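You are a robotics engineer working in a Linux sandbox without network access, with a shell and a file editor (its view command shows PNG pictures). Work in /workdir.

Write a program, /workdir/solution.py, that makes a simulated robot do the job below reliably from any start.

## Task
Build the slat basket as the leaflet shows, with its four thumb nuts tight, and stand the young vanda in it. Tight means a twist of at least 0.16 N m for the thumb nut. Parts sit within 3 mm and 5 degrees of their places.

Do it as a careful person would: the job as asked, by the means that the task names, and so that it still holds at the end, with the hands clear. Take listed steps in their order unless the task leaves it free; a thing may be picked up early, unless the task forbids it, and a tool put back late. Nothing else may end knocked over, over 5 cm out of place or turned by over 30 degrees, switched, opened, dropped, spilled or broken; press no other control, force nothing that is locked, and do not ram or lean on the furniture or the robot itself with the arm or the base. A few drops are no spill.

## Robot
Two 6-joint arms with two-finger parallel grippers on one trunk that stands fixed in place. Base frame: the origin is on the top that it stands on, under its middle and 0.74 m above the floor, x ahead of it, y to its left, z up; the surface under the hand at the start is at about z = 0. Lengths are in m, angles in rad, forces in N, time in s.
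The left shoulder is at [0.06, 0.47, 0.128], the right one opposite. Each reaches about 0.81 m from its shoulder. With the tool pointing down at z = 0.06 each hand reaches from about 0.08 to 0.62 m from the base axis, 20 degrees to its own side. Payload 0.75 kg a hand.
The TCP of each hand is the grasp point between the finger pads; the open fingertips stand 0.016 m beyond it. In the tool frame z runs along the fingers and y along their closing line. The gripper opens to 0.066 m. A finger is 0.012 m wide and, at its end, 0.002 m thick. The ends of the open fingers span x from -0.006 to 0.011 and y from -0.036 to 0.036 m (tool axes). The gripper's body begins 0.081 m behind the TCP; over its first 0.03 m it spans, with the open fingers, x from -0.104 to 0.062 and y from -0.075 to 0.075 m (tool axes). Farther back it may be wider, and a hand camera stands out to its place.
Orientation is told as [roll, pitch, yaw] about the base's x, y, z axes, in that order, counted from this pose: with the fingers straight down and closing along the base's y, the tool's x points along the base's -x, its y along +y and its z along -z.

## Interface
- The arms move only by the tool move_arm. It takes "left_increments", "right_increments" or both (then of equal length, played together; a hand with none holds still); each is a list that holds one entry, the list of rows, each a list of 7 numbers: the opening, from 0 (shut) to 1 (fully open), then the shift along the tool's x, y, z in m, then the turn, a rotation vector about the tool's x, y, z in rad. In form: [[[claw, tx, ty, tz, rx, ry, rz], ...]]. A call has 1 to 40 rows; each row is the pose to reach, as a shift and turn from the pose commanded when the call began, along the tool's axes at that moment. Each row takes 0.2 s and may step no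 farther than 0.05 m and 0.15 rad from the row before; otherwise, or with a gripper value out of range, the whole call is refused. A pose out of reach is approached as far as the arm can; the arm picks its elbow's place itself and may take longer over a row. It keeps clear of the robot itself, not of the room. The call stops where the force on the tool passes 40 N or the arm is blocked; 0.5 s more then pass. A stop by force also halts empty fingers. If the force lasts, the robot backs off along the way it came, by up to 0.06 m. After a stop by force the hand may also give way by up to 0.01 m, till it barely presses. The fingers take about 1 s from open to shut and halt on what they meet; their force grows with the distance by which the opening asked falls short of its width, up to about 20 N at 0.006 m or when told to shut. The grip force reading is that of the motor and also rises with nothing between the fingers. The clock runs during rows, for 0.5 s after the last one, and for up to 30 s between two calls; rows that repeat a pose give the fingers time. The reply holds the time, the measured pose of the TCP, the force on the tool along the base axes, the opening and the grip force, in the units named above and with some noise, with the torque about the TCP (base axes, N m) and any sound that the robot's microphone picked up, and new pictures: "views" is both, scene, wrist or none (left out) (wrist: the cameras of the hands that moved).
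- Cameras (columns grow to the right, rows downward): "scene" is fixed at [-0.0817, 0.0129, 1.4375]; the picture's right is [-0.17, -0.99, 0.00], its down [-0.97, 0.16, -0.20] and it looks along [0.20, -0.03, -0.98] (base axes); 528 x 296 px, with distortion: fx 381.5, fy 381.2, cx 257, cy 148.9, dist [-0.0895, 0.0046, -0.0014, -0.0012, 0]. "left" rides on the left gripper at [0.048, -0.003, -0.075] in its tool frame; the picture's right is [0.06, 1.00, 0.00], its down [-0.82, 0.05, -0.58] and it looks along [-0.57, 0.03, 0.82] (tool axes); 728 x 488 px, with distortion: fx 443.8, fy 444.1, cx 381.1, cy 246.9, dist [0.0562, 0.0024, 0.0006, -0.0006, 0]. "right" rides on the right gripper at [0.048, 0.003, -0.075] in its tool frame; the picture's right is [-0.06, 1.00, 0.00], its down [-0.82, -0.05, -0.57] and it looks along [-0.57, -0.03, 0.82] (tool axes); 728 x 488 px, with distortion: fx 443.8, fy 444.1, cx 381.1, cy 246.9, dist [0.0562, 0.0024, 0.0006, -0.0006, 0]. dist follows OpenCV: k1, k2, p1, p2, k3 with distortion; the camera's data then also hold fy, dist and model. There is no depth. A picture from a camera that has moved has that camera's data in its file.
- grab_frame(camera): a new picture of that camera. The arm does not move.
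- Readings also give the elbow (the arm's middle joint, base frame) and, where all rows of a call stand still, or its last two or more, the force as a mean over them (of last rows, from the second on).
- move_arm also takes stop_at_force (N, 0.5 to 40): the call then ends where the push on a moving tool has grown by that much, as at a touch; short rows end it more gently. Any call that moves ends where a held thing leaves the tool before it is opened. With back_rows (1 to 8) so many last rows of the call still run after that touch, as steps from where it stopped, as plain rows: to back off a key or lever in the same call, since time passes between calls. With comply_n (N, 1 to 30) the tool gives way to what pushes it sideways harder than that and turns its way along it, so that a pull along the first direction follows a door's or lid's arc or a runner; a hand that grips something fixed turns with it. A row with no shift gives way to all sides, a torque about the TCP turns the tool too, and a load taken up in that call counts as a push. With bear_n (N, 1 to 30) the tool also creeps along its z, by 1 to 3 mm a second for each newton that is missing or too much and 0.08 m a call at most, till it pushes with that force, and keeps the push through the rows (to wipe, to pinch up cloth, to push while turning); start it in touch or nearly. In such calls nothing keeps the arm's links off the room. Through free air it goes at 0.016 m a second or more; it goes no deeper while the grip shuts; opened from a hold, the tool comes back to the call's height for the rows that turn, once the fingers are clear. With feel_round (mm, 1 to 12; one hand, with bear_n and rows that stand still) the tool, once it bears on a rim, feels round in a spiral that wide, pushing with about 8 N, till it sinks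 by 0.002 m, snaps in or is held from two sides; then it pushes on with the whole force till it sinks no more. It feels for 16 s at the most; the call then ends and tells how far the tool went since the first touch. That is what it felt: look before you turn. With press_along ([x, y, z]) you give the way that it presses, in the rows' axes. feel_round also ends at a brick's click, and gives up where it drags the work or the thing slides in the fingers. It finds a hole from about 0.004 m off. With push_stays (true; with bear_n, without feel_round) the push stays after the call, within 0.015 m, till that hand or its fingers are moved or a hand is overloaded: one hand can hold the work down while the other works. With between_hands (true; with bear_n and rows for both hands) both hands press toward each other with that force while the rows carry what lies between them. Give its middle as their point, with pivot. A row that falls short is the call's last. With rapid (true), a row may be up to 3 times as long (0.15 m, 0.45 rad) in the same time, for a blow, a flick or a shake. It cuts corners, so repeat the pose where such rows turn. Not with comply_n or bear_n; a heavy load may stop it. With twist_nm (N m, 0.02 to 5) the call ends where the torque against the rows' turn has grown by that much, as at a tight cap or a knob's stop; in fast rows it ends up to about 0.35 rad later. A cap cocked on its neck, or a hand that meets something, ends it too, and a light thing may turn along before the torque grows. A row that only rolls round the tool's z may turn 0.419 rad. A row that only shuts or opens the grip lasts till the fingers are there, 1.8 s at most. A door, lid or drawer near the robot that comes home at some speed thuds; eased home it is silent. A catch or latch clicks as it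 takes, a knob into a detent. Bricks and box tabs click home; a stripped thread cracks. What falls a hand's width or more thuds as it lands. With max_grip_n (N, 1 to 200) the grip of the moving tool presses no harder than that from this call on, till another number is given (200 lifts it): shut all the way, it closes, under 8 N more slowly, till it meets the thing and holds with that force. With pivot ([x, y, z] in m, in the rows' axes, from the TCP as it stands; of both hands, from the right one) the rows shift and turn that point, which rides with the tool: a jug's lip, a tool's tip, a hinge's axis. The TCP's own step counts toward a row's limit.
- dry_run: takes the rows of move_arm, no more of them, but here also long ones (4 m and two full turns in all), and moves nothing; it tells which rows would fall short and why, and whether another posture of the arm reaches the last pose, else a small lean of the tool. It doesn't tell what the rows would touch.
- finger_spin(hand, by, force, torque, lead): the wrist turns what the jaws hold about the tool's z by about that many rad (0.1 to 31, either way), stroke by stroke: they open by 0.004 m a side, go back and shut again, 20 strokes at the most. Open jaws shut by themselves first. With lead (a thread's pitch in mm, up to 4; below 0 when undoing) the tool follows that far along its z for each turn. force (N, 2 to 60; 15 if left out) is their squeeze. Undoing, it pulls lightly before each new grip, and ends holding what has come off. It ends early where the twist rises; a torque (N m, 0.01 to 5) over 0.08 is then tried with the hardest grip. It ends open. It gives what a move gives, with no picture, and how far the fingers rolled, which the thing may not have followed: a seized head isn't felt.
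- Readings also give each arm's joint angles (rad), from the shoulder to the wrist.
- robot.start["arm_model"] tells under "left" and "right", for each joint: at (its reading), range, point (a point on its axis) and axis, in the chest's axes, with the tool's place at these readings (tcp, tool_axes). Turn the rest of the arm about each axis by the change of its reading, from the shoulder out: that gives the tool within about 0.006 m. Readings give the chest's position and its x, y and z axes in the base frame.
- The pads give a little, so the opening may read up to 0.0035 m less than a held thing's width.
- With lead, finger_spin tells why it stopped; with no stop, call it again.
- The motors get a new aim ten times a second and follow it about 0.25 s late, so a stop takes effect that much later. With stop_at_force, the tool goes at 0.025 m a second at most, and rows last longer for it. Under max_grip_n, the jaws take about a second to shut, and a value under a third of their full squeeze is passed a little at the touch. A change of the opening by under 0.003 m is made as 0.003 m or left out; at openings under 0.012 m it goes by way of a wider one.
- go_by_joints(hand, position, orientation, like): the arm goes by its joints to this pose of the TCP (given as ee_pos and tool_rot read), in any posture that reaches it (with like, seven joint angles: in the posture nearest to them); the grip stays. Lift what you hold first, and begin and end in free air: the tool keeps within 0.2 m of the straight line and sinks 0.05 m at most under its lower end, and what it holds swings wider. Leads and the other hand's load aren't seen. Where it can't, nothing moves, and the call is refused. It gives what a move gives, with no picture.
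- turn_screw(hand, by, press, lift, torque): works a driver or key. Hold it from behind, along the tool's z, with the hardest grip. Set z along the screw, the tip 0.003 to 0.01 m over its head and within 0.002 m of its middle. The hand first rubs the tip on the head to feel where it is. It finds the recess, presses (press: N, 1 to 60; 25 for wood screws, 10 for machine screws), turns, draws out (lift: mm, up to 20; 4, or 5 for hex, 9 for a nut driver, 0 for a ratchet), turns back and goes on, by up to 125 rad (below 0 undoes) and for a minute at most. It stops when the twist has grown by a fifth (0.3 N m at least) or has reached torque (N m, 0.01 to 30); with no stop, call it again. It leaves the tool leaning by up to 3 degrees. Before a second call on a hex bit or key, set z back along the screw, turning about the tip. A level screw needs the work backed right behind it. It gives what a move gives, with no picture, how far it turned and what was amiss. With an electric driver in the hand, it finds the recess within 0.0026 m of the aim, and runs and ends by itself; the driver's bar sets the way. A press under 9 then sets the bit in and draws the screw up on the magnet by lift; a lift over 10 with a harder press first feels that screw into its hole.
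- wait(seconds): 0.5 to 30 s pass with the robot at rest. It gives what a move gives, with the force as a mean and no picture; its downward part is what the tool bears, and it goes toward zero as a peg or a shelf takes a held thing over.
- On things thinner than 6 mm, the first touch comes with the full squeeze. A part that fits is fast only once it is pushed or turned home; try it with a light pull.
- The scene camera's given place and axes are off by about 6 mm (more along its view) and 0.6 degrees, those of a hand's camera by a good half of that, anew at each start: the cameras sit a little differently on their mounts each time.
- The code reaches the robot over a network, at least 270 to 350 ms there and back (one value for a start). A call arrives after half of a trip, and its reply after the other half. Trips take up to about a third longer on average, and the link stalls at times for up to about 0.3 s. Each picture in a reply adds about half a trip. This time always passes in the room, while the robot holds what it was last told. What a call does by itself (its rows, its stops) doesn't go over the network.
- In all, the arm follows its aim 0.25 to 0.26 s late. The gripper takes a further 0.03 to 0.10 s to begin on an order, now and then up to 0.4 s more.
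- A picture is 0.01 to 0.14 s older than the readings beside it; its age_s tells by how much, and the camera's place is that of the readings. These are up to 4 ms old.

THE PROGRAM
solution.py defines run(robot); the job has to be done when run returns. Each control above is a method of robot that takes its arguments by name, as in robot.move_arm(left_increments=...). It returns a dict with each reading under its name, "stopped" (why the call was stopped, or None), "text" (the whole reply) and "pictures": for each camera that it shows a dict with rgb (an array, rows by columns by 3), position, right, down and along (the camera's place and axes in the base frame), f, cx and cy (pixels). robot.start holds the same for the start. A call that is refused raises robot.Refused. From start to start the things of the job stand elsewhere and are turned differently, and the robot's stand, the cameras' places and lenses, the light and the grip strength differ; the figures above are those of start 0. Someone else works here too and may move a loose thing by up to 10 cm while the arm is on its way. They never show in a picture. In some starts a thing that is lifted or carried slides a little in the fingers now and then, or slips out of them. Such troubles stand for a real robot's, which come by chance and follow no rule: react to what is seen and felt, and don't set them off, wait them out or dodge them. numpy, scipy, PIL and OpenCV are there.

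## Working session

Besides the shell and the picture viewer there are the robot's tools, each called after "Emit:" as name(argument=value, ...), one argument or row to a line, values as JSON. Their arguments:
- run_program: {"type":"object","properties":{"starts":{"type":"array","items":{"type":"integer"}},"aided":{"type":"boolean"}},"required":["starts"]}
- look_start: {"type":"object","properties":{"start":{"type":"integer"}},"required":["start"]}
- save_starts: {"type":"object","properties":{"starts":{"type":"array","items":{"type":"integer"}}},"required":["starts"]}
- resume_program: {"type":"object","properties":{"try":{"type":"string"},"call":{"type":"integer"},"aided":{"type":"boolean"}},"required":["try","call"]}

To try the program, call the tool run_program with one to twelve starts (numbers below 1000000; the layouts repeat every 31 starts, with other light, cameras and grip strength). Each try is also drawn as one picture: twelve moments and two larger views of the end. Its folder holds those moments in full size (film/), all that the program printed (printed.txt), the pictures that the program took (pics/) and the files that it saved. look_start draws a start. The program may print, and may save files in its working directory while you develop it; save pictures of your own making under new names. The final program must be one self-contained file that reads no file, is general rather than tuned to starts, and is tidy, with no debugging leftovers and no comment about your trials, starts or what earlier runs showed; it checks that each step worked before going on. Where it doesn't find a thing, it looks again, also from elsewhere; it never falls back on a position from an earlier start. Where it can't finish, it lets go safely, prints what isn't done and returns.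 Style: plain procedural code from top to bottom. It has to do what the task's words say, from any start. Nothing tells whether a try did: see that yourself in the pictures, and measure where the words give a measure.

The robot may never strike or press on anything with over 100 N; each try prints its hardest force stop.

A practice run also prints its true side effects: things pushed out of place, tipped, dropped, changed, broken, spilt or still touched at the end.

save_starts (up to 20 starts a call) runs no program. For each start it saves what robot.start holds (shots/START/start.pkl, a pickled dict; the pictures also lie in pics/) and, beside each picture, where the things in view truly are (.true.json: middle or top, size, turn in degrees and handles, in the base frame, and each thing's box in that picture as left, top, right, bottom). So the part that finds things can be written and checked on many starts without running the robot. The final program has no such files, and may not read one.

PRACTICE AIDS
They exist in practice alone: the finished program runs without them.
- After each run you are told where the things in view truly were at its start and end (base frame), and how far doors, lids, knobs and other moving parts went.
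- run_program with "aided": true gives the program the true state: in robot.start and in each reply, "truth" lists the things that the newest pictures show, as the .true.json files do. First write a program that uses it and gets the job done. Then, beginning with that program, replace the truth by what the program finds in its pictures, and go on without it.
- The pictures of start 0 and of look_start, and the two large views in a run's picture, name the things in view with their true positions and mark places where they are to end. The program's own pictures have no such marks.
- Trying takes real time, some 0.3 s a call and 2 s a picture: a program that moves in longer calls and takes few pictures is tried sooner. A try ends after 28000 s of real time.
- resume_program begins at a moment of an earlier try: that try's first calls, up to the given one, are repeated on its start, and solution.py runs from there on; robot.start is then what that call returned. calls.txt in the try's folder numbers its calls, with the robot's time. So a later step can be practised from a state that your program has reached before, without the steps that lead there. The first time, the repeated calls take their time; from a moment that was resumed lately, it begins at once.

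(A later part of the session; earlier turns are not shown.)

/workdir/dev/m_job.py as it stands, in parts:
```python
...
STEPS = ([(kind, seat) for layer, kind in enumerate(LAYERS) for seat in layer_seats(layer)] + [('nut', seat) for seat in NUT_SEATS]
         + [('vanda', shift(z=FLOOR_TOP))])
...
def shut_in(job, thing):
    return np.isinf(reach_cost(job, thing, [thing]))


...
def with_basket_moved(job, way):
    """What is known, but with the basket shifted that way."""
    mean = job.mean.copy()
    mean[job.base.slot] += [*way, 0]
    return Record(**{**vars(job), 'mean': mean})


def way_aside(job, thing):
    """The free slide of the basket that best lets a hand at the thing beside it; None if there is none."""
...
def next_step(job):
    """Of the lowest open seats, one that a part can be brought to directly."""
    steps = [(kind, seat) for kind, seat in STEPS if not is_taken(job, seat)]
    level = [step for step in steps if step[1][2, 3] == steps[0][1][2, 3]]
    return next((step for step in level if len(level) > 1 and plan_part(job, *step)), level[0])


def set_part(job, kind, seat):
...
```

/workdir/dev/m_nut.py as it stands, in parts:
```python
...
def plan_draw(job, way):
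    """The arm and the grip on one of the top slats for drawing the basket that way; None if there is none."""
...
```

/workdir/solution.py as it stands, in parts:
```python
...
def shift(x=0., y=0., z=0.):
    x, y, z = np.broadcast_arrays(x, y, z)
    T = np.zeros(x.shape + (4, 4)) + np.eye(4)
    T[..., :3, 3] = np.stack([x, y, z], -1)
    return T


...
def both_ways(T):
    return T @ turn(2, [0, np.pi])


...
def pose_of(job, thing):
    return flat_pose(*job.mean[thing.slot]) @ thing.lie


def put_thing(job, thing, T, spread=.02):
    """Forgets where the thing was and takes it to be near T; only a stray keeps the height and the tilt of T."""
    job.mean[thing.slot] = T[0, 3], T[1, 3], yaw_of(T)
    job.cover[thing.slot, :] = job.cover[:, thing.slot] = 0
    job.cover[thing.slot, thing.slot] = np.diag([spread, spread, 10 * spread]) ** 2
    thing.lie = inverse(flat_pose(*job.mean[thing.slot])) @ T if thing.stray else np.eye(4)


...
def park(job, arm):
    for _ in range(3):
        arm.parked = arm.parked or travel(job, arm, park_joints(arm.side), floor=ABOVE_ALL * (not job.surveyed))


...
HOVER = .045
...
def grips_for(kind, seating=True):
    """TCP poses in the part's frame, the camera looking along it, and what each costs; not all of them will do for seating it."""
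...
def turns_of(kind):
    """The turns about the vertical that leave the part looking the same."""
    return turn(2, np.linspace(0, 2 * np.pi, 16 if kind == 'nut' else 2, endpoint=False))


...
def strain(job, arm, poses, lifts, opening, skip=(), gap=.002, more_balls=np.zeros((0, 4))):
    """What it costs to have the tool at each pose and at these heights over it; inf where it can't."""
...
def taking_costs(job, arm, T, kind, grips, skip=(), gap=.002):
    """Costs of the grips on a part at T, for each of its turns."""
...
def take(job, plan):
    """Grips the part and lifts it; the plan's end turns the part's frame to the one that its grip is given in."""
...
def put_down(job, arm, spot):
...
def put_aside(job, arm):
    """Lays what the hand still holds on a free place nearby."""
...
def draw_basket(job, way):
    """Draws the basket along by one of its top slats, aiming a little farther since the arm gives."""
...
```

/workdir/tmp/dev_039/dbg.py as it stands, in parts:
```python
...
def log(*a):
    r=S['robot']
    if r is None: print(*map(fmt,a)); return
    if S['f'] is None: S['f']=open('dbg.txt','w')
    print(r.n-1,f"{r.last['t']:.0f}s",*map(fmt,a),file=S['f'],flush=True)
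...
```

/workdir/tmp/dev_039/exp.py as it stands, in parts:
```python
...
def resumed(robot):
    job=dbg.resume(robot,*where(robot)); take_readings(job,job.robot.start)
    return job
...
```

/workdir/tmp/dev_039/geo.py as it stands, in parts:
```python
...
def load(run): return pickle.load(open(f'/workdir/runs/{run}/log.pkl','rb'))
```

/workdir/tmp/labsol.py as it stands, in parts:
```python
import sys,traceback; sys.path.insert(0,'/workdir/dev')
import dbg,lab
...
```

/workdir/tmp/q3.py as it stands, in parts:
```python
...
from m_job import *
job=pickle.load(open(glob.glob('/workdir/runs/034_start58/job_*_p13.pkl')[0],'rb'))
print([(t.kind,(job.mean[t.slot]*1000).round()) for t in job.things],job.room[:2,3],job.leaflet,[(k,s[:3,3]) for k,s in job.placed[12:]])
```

```bash
cd /workdir && cat > dev/lab.py <<'E'
from m_job import *
import dbg,exp,rec
def run(robot):
    rec.LIMIT[0]=800
    job=exp.resumed(robot)
    for a in job.arms.values():
        if getattr(a,'view',None) is not None: a.view.tie=None
    strap=[t for t in job.things if t.kind=='strap'][0]; grips,extra=grips_for('strap',False); best=None
    for arm in job.arms.values():
        tc=taking_costs(job,arm,pose_of(job,strap),'strap',grips,[strap])+extra
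        for spot in both_ways(shift(0,-.172)):
            c=tc+strain(job,arm,pose_of(job,job.base)@spot@grips,(0,HOVER),.029)
            e,k=np.unravel_index(np.argmin(c),c.shape)
            if np.isfinite(c.min()) and (not best or c.min()<best.cost): best=Record(cost=c.min(),arm=arm,thing=strap,end=turns_of('strap')[e],grip=grips[k],rest=np.eye(4),spot=spot)
    log('LAY',best and best.cost)
    if best and take(job,best):
        put_down(job,best.arm,pose_of(job,job.base)@best.spot)
        log('DRAW',draw_basket(job,np.array([0,-.06])),job.mean[job.base.slot]*1000,[(t.kind,shut_in(job,t)) for t in job.things if t.kind=='strap'])
    log('STRAP',set_part(job,*next_step(job)),job.mean[job.base.slot]*1000)
    log('VANDA SET',set_part(job,*STEPS[-1]))
    for arm in job.arms.values(): put_aside(job,arm); park(job,arm)
E
cat > tmp/q4.py <<'E'
import sys,time,glob,pickle; sys.path.insert(0,'/workdir/dev')
from m_job import *
job=pickle.load(open(glob.glob('/workdir/runs/034_start58/job_*_p13.pkl')[0],'rb'))
strap=[t for t in job.things if t.kind=='strap'][0]; grips,extra=grips_for('strap',False)
for arm in job.arms.values():
    tc=taking_costs(job,arm,pose_of(job,strap),'strap',grips,[strap])+extra
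    for spot in both_ways(shift(0,-.172)):
        print(arm.side,tc.min(),(tc+strain(job,arm,pose_of(job,job.base)@spot@grips,(0,HOVER),.029)).min())
put_thing(job,strap,pose_of(job,job.base)@shift(0,-.172)); print(plan_draw(job,np.array([0,-.065])))
m=with_basket_moved(job,[0,-.06]); print(shut_in(m,strap),way_aside(m,strap))
E
python3 tmp/q4.py; cp tmp/labsol.py solution.py
```

```text
left 1.9505113153318923 inf
left 1.9505113153318923 inf
right inf inf
right inf inf
namespace(cost=np.float64(-8.155896440893413), arm=namespace(side='left', q=array([-0.4, -0.2,  1.4, -0.1,  2.1, -0.4]), command=array([-0.4, -0.2,  1.4, -0.1,  2.1, -0.4]), edge=array([ 1., -1.,  1.,  1.,  1.,  1.]), sag=array([-0., -0., -0., -0.,  0., -0.]), play=array([0., 0., 0., 0., 0., 0.]), opening=0.066, width=0.066, load=None, parked=True, view=namespace(rgb=array([[[181, 185, 185],
        [177, 182, 180],
        [174, 179, 177],
        ...,
        [188, 190, 190],
        [188, 192, 192],
        [189, 193, 195]],

       [[182, 187, 187],
        [177, 182, 182],
        [175, 182, 180],
        ...,
        [186, 188, 189],
        [185, 188, 190],
        [186, 191, 193]],

       [[182, 184, 185],
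        [178, 181, 182],
        [175, 180, 181],
        ...,
        [184, 187, 188],
        [184, 189, 190],
        [186, 190, 190]],

       ...,

       [[ 29,  27,  25],
        [ 31,  30,  27],
        [ 30,  28,  28],
        ...,
        [ 31,  29,  30],
        [ 34,  32,  32],
        [ 33,  31,  32]],

       [[ 34,  32,  31],
        [ 33,  33,  32],
        [ 31,  30,  30],
        ...,
        [ 30,  30,  29],
        [ 34,  32,  32],
        [ 34,  33,  32]],

       [[ 32,  32,  30],
        [ 32,  32,  32],
        [ 30,  31,  30],
        ...,
        [ 29,  28,  28],
        [ 30,  30,  29],
        [ 36,  33,  32]]], shape=(488, 728, 3), dtype=uint8), lab=array([[[74.4, -2.2, -0.4],
        [73.7, -2.5, -0.1],
        [73.2, -2.8,  0.2],
        ...,
        [76.3, -1.1, -0.6],
        [76.8, -1.3, -1.2],
        [77.1, -1.4, -1.6]],

       [[74.4, -1.9, -0.7],
        [73.8, -2.2, -0.5],
        [73.3, -2.7, -0.2],
        ...,
        [76.1, -1. , -1. ],
        [76.4, -1.3, -1.4],
        [76.7, -1.5, -1.6]],

       [[74. , -1.1, -1.1],
        [73.5, -1.5, -1.1],
        [73.2, -2.2, -0.8],
        ...,
        [76. , -1.4, -1. ],
        [76.1, -1.7, -1.2],
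        [76.3, -1.8, -1.1]],

       ...,

       [[11. ,  0.3,  2.2],
        [11.1,  0.4,  1.8],
        [10.8,  0.9,  0.8],
        ...,
        [12.1,  1.3,  0.2],
        [12. ,  1.2,  0.2],
        [12.1,  1.1, -0. ]],

       [[12. ,  0.3,  1.4],
        [11.9,  0.1,  1.1],
        [11.4,  0.2,  0.6],
        ...,
        [11.9,  0.5,  0.5],
        [12. ,  0.8,  0.6],
        [12.4,  0.9,  0.7]],

       [[12.2, -0. ,  1.1],
        [12.1, -0.1,  0.7],
        [11.5, -0.3,  0.4],
        ...,
        [11.6,  0.4,  0.5],
        [11.8,  0.6,  0.8],
        [12.4,  0.8,  1.1]]], shape=(488, 728, 3), dtype=float32), focal=array([443.8, 444.1]), centre=array([381.1, 246.9]), dist=array([ 0.1,  0. ,  0. , -0. ,  0. ]), masked=array([[False, False, False, ..., False, False, False],
       [False, False, False, ..., False, False, False],
       [False, False, False, ..., False, False, False],
       ...,
       [ True,  True,  True, ...,  True,  True,  True],
       [ True,  True,  True, ...,  True,  True,  True],
       [ True,  True,  True, ...,  True,  True,  True]], shape=(488, 728)), side='left', q=array([-0.9,  0.3,  1.3, -0.1,  1.7, -0.7]), width=0.066), barred=[], angles=[0.372, -0.166, 0.0, 1.405, 0.082, 2.075, 0.403], force=array([ 0.9, -1.5,  0.2]), moment=array([-0., -0.,  0.])), grip=array([[-1. ,  0. , -0. , -0. ],
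       [ 0. ,  1. ,  0. ,  0.1],
       [ 0. ,  0. , -1. ,  0.1],
       [ 0. ,  0. ,  0. ,  1. ]]))
True [0.  0.1]
```

```bash
cd /workdir && sed -i 's/shift(0,-.172)/shift(0,.172)/; s/np.array(\[0,-.06\])/np.array([0,.06])/' dev/lab.py && sed -i 's/-\.172/.172/g; s/print(plan_draw(job,np.array(\[0,-.065\])))/print(bool(plan_draw(job,np.array([0,.065]))))/; s/\[0,-.06\]/[0,.06]/' tmp/q4.py && python3 tmp/q4.py
```

```text
left 1.9505113153318923 1.9505113153318923
left 1.9505113153318923 1.9505113153318923
right inf inf
right inf inf
True
True [-0.  -0.1]
```

Emit:
resume_program(
  try="034_start58",
  call=305,
)

```text
start 58: the program ran to its end; ended at 1193 s after 176 calls; force stops 0; side effects: none; picture: runs/040_start58/film.png
truly, at the start (base frame, m): dark slat middle [0.443, -0.257, 0.007], turned 44.0 degrees; dark slat middle [0.434, -0.145, 0.007], turned 7.0 degrees; pale slat middle [0.437, 0.248, 0.007], turned 6.0 degrees; pale slat middle [0.295, 0.405, 0.007], turned 116.0 degrees; pale slat middle [0.27, 0.206, 0.007], turned -1.0 degrees; pale slat middle [0.263, -0.162, 0.007], turned 2.0 degrees; dark slat middle [0.406, 0.301, 0.007], turned -2.0 degrees; dark slat middle [0.283, 0.158, 0.007], turned 179.0 degrees; pale slat middle [0.422, 0.391, 0.007], turned 154.0 degrees; pale slat middle [0.227, -0.219, 0.007], turned 2.0 degrees; pale slat middle [0.22, -0.085, 0.007], turned 0.0 degrees; pale slat middle [0.266, 0.24, 0.007], turned 0.0 degrees; hanger strap middle [0.192, 0.384, 0.03], turned 102.0 degrees; hanger strap middle [0.266, -0.294, 0.03], turned -25.0 degrees; young vanda middle [0.471, -0.388, 0.1], turned 4.0 degrees; thumb nut middle [0.464, 0.158, 0.006], turned -146.0 degrees
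truly, at the end (base frame, m): dark slat middle [0.281, 0.086, 0.021], turned 87.0 degrees; dark slat middle [0.338, 0.024, 0.063], turned 177.0 degrees; pale slat middle [0.4, 0.08, 0.077], turned -93.0 degrees; pale slat middle [0.344, 0.144, 0.035], turned -3.0 degrees; pale slat middle [0.337, 0.023, 0.09], turned 177.0 degrees; pale slat middle [0.281, 0.087, 0.049], turned 87.0 degrees; dark slat middle [0.401, 0.08, 0.021], turned -93.0 degrees; dark slat middle [0.343, 0.144, 0.063], turned 177.0 degrees; pale slat middle [0.4, 0.08, 0.049], turned 87.0 degrees; pale slat middle [0.337, 0.023, 0.035], turned 177.0 degrees; pale slat middle [0.281, 0.087, 0.077], turned 87.0 degrees; pale slat middle [0.343, 0.144, 0.09], turned -3.0 degrees; hanger strap middle [0.344, 0.143, 0.127], turned 177.0 degrees; hanger strap middle [0.338, 0.025, 0.127], turned -3.0 degrees; young vanda middle [0.336, 0.083, 0.127], turned 177.0 degrees; thumb nut middle [0.464, 0.158, 0.006], turned -146.0 degrees
```

```bash
cd /workdir; grep -v "  aim\|change\|  sink" runs/040_start58/dbg.txt | cut -c1-190 | head -120; python3 -c "
from PIL import Image; im=Image.open('runs/040_start58/film.png'); print(im.size)"
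```

```text
305 725s LAY 1.95
307 738s take left strap 18 True [0.  0.1 0. ]
310 743s lowered [-0.3 -0.4  1.5]
312 746s gripped 15.00
313 748s held 190 0.73 [-0.3 -0.  -0.6 -0.6 -9.  -5.4] 11
314 755s held 190 0.73 [ 0.3 -0.  -0.7 -0.3 -4.  -0.1] 11
317 761s lowered [ 0.9 -0.2 -0.2]
320 767s basket fit 1087 0.80 [ 0.2 -1.3  0.3 -6.6  1.4 -3.4]
324 775s lowered [-0.   0.2  0.3]
330 788s basket fit 1153 0.77 [ -1.7  -1.    0.1  -7.2   7.9 -17.5]
330 788s DRAW True [341.4  84.1 -38.7] [('strap', np.True_)]
330 788s move None
330 788s ASIDE [ -0. -60.]
331 795s basket fit 1139 0.76 [ 0.2  0.4 -0.7 -0.6  4.4  3.3]
336 809s lowered [-1.   0.2  0.6]
342 822s basket fit 962 0.76 [-1.7 -0.1 -1.3  0.4  4.5  1. ]
342 822s move ('left', 'strap', 21, np.float64(0.9569777898490429), array([308.4, 276. ]), array([-24. ,   0. ,  16.1]), array([-0.,  0., -1.]))
344 834s take left strap 21 True [0.5 0.7 4.1]
347 839s lowered [ 0.9 -0.4  1.3]
349 842s gripped 15.00
350 844s held 148 0.82 [ -0.1  -0.1  -1.6  -0.2 -24.4  -4.2] 1
351 847s held 150 0.88 [ 0.8  0.   0.3 -0.   7.9  1.2] 1
354 852s lowered [-1.2  0.4 -0.1]
356 856s move None
357 860s basket fit 1019 0.75 [ 0.9 -0.1  0.3  0.   0.8  1.1]
361 869s lowered [-0.3  0.3  0.4]
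367 882s basket fit 1134 0.74 [ -0.4  -0.8   0.1  -6.9   6.9 -17.2]
367 882s PLAN strap 13 left 22 1.46 grip [-24.    0.   16.1] axis [-14.9   0.  -98.9] drop 0
368 885s take left strap 22 True [-1.4  0.4 -4.1]
371 890s lowered [-0.2 -0.2  1.4]
373 893s gripped 15.00
374 895s held 137 0.85 [ -1.    0.2  -1.3  -4.2 -17.2   1.9] 1
376 905s held 134 0.88 [-2.9 -0.  -0.3  0.6 30.3 -2.3] 1
376 905s basket fit 314 0.88 [ 0.4 -0.6 -0.2 -2.9 -8.4  3.3]
389 923s held 144 0.88 [  3.7  -0.2   0.4  -6.8 -17.6  -6.7] 1
389 923s basket fit 294 0.92 [ 0.3 -0.4 -0.1 -3.4 -5.   1.2]
389 923s engage -2.15 [-3.3  0.1 -3.2  0.8] [-4.8  4.5 16. ]
391 926s held 154 0.82 [-0.1 -0.   0.  -4.6 -2.7 -0.2] 1
391 926s basket fit 320 0.87 [ 0.1 -0.1 -0.1 -4.9 -6.8 -1.6]
397 936s held 140 0.80 [-6.6 -0.  -0.1  2.7 26.1  0. ] 11
397 936s basket fit 287 0.95 [ 0.3  0.  -0.1 -4.5 -6.9 -0.3]
397 936s engage -10.23 [ 6.5  0.1  6.5 -0.1] [-3.7  3.7 -0.6]
399 940s held 136 0.79 [ 0.  -0.  -0.1 -0.3  6.8 -0.4] 3
399 940s basket fit 338 0.88 [ 0.1  0.  -0.2 -5.7 -6.3  0.3]
404 949s held 131 0.86 [ 0.2  0.   3.3 20.6 11.6  0.9] 1
404 949s basket fit 302 0.94 [ 0.2 -0.  -0.  -5.4 -5.6  2.9]
404 949s engage -1.81 [-0.1  0.6 -0.1  0.5] [-3.3  3.3 15.7]
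406 952s held 148 0.88 [ 6.5  0.  -0.3  1.2 -8.1  2.5] 1
406 952s basket fit 329 0.89 [-0.   0.1  0.4 -6.1 -5.2 -0.5]
409 957s held 148 0.86 [-0.6  0.   0.5  0.3 -4.6  1. ] 1
409 957s basket fit 280 0.95 [ 0.3 -0.1 -0.2 -2.  -4.4 -2.7]
409 957s engage -10.10 [ 1.3  0.4  1.3 -0.1] [-0.3 -0.8  1.7]
410 959s seated 1.46 [1.  0.3] [-2.3  0.7  5.9]
413 965s basket fit 1032 0.69 [-0.3 -0.  -0.5 -4.5  1.9  0.8]
413 965s verify 277 0.94 [-0.2  0.4 -0.3 10.6 -5.4  0.2] base [340.3  84.9 -50.2]
413 965s STRAP True [340.3  84.9 -50.2]
417 986s gauge vanda 3 2.09 [ 467.6 -386.9    0. ] 3.60 [  0.   0. 100.]
417 986s    stem view 0.54 0.86 -1.00
417 986s    stem view 0.65 0.58 -0.25
417 986s    stem view 0.54 0.53 -0.25
417 986s stem [  49.  162. -127.] [-1.  -0.3 -0.3] 0.90
417 986s move ('right', 'vanda', 20, np.float64(1.8), array([140., -40.]), array([  2.,   0., 138.]), array([ 0.,  0., -1.]))
418 994s vanda check [(np.float64(19.298181533813477), np.int64(20)), (np.float64(39.71669667959213), np.int64(46))]
418 994s take right vanda 20 True [ 0.  0. -0.]
421 1000s lowered [0.4 0.1 0.5]
422 1002s gripped 12.30
427 1014s lowered [ 0.  -0.1  2. ]
432 1034s gauge vanda 3 2.31 [138.7 -39.5   0. ] 46.18 [  0.   0. 100.]
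432 1034s    stem view 0.55 0.86 0.25
432 1034s    stem view 0.76 0.82 -2.00
432 1034s    stem view 0.21 0.77 -0.75
432 1034s stem [-117.  174.] [ 0.2 -2. ] 0.81
432 1034s PLAN vanda 14 left 23 1.30 grip [  2.    0.  137.7] axis [-14.9   0.  -98.9] drop 0.00
434 1044s vanda check [(np.float64(20.0), np.int64(20)), (np.float64(41.80965458601713), np.int64(45))]
434 1044s take left vanda 23 True [-0.  0. -0.]
437 1050s lowered [-1.  -0.9 -1.7]
438 1051s gripped 12.30
445 1072s lowered [ 0.8 -0.6  1.5]
448 1081s basket fit 290 0.71 [ 0.6 -0.5 -1.6 -0.7 -2.1 -1.1]
448 1081s    tie [ 0.4 -0.4 -1.6 -0.8 -2.  -1.5]
449 1086s basket fit 940 0.79 [ 0.9  1.1 -1.  -7.8  5.3 -0.5]
449 1086s    tie [ 0.2  0.5 -1.  -8.   5.3 -0.3]
451 1096s basket fit 853 0.73 [-0.8  0.8 -0.6  0.5 -1.4 -0.5]
451 1096s    tie [-0.5  0.5 -0.6  0.5 -1.4 -0.4]
451 1096s gauge vanda 3 2.48 [344.   83.1  28. ] 172.05 [  0.   0. 100.]
451 1096s    stem view 0.52 0.87 0.00
451 1096s    stem view 0.71 0.73 0.25
451 1096s    stem view 0.39 0.09 0.00
451 1096s stem [  4. 107.] [0.  0.2] 0.89
451 1096s VANDA [-3.2  1.8] -5.08
452 1099s vanda check [(np.float64(20.0), np.int64(20)), (np.float64(39.82740458846092), np.int64(43))]
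452 1099s take left vanda 24 True [-0.  0. -0.]
455 1105s lowered [ 0.2  0.1 -0.4]
456 1106s gripped 12.30
460 1114s lowered [0.1 0.3 1.5]
463 1124s basket fit 270 0.80 [ 0.9  0.2 -1.5 10.8  2.6  5.2]
463 1124s    tie [ 0.7  0.3 -1.4 10.6  2.6  4.2]
464 1128s basket fit 1007 0.73 [-0.8  0.5  0.3  0.4  0.2 -2.7]
464 1128s    tie [-0.6  0.4  0.3  0.4 -0.  -2.1]
465 1137s basket fit 738 0.77 [ 0.5  0.1 -0.3 -9.1  4.3 -2.1]
465 1137s    tie [ 0.3  0.  -0.3 -9.   4.2 -1.8]
465 1137s gauge vanda 3 2.07 [340.   86.2  28. ] 177.37 [  0.   0. 100.]
465 1137s    stem view 0.50 0.82 1.25
465 1137s    stem view 0.85 0.89 -0.25
465 1137s    stem view 0.72 0.85 0.25
465 1137s stem [ 29. -40. 117.] [ 1.3 -0.3  0.2] 1.01
465 1137s VANDA [ 0.3 -1.8] 0.23
467 1148s vanda check [(np.float64(20.0), np.int64(20)), (np.float64(37.51692418754101), np.int64(42))]
467 1148s take left vanda 25 True [ 0.  0. -0.]
470 1154s lowered [-0.1 -0.1 -0.4]
471 1156s gripped 12.30
475 1163s lowered [-0.3 -1.4  1.3]
478 1174s basket fit 412 0.78 [ 0.5 -0.2 -1.4  7.1  5.6  1.7]
478 1174s    tie [ 0.4 -0.1 -1.2  7.   5.5  1.5]
479 1179s basket fit 966 0.70 [-0.9  0.1 -0.4 -1.8 -1.2 -3.2]
479 1179s    tie [-0.7  0.1 -0.3 -2.2 -1.4 -2.6]
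480 1188s basket fit 765 0.77 [ -0.1  -0.   -0.6 -12.7   6.6  -0.2]
480 1188s    tie [ -0.2  -0.   -0.5 -12.7   6.4  -0.2]
480 1188s gauge vanda 3 1.92 [340.2  83.6  28. ] 177.82 [  0.   0. 100.]
480 1188s    stem view 0.54 0.78 1.00
(1280, 1000)
```

View /workdir/runs/040_start58/film.png

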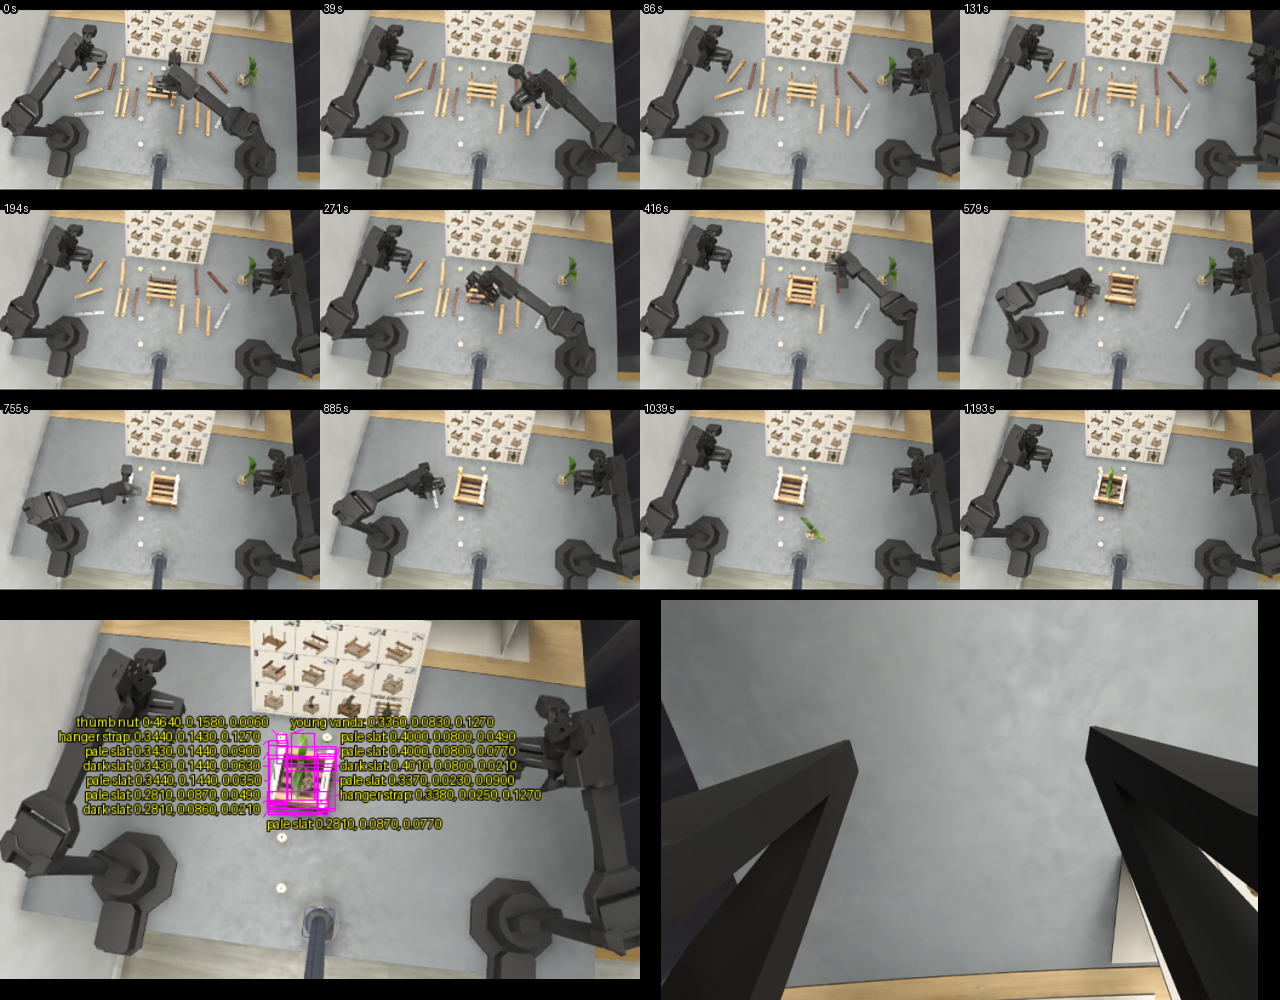

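```bash
cd /workdir && python3 dev/build.py | grep -v "unused local"; cp dev/built.py solution.py; cp dev/built.py tmp/built_041.py; rm -rf tmp/dev_041; cp -r dev tmp/dev_041; grep -n "#D\|log(\|picture(f\|checkpoint" solution.py | head; timeout 40 python3 tmp/w6.py 25; for d in runs/039_start* runs/040_start58; do echo $d $(stat -c %y $d/pics/000* | head -1 | cut -c12-19) $(stat -c %y $d/film.png | cut -c12-19) $(stat -c %w $d | cut -c12-19); done
```

```text
unused globals ['layer_seats', 'rod_shape']
twice []
2506 lines
905:    light = cv2.GaussianBlur(np.log(sample(view.rgb[..., 0].astype(np.float32), pixels) + 12), (0, 0), 1)
1109:        light, seen = np.log(sample(view.lab[..., 0], pixels) + 5), in_sight(view, pixels)
1209:        odd, count = odd + seen * np.clip(norm(np.log((rgb + 12.) / (cv2.medianBlur(rgb, 21) + 12.))) / .2 - .5, 0, 1), count + seen
[]
replayed
runs/039_start169 00:00:00 00:00:00 00:04:33
runs/039_start170 00:00:00 00:00:00 00:04:34
runs/039_start171 00:00:00 00:00:00 00:04:33
runs/039_start172 00:00:00 00:00:00 00:04:34
runs/039_start173 00:00:00 00:00:00 00:04:56
runs/039_start174 00:00:00 00:00:00 00:04:54
runs/039_start175 00:00:00 00:00:00 00:05:24
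runs/039_start177 00:00:00 00:00:00 00:04:54
runs/039_start179 00:00:00 00:00:00 00:04:55
runs/039_start180 00:00:00 00:00:00 00:05:23
runs/039_start188 00:00:00 00:00:00 00:05:24
runs/039_start190 00:00:00 00:00:00 00:05:24
runs/040_start58 00:00:00 01:31:38
stat: cannot statx 'runs/040_start58/pics/000*': No such file or directory
```

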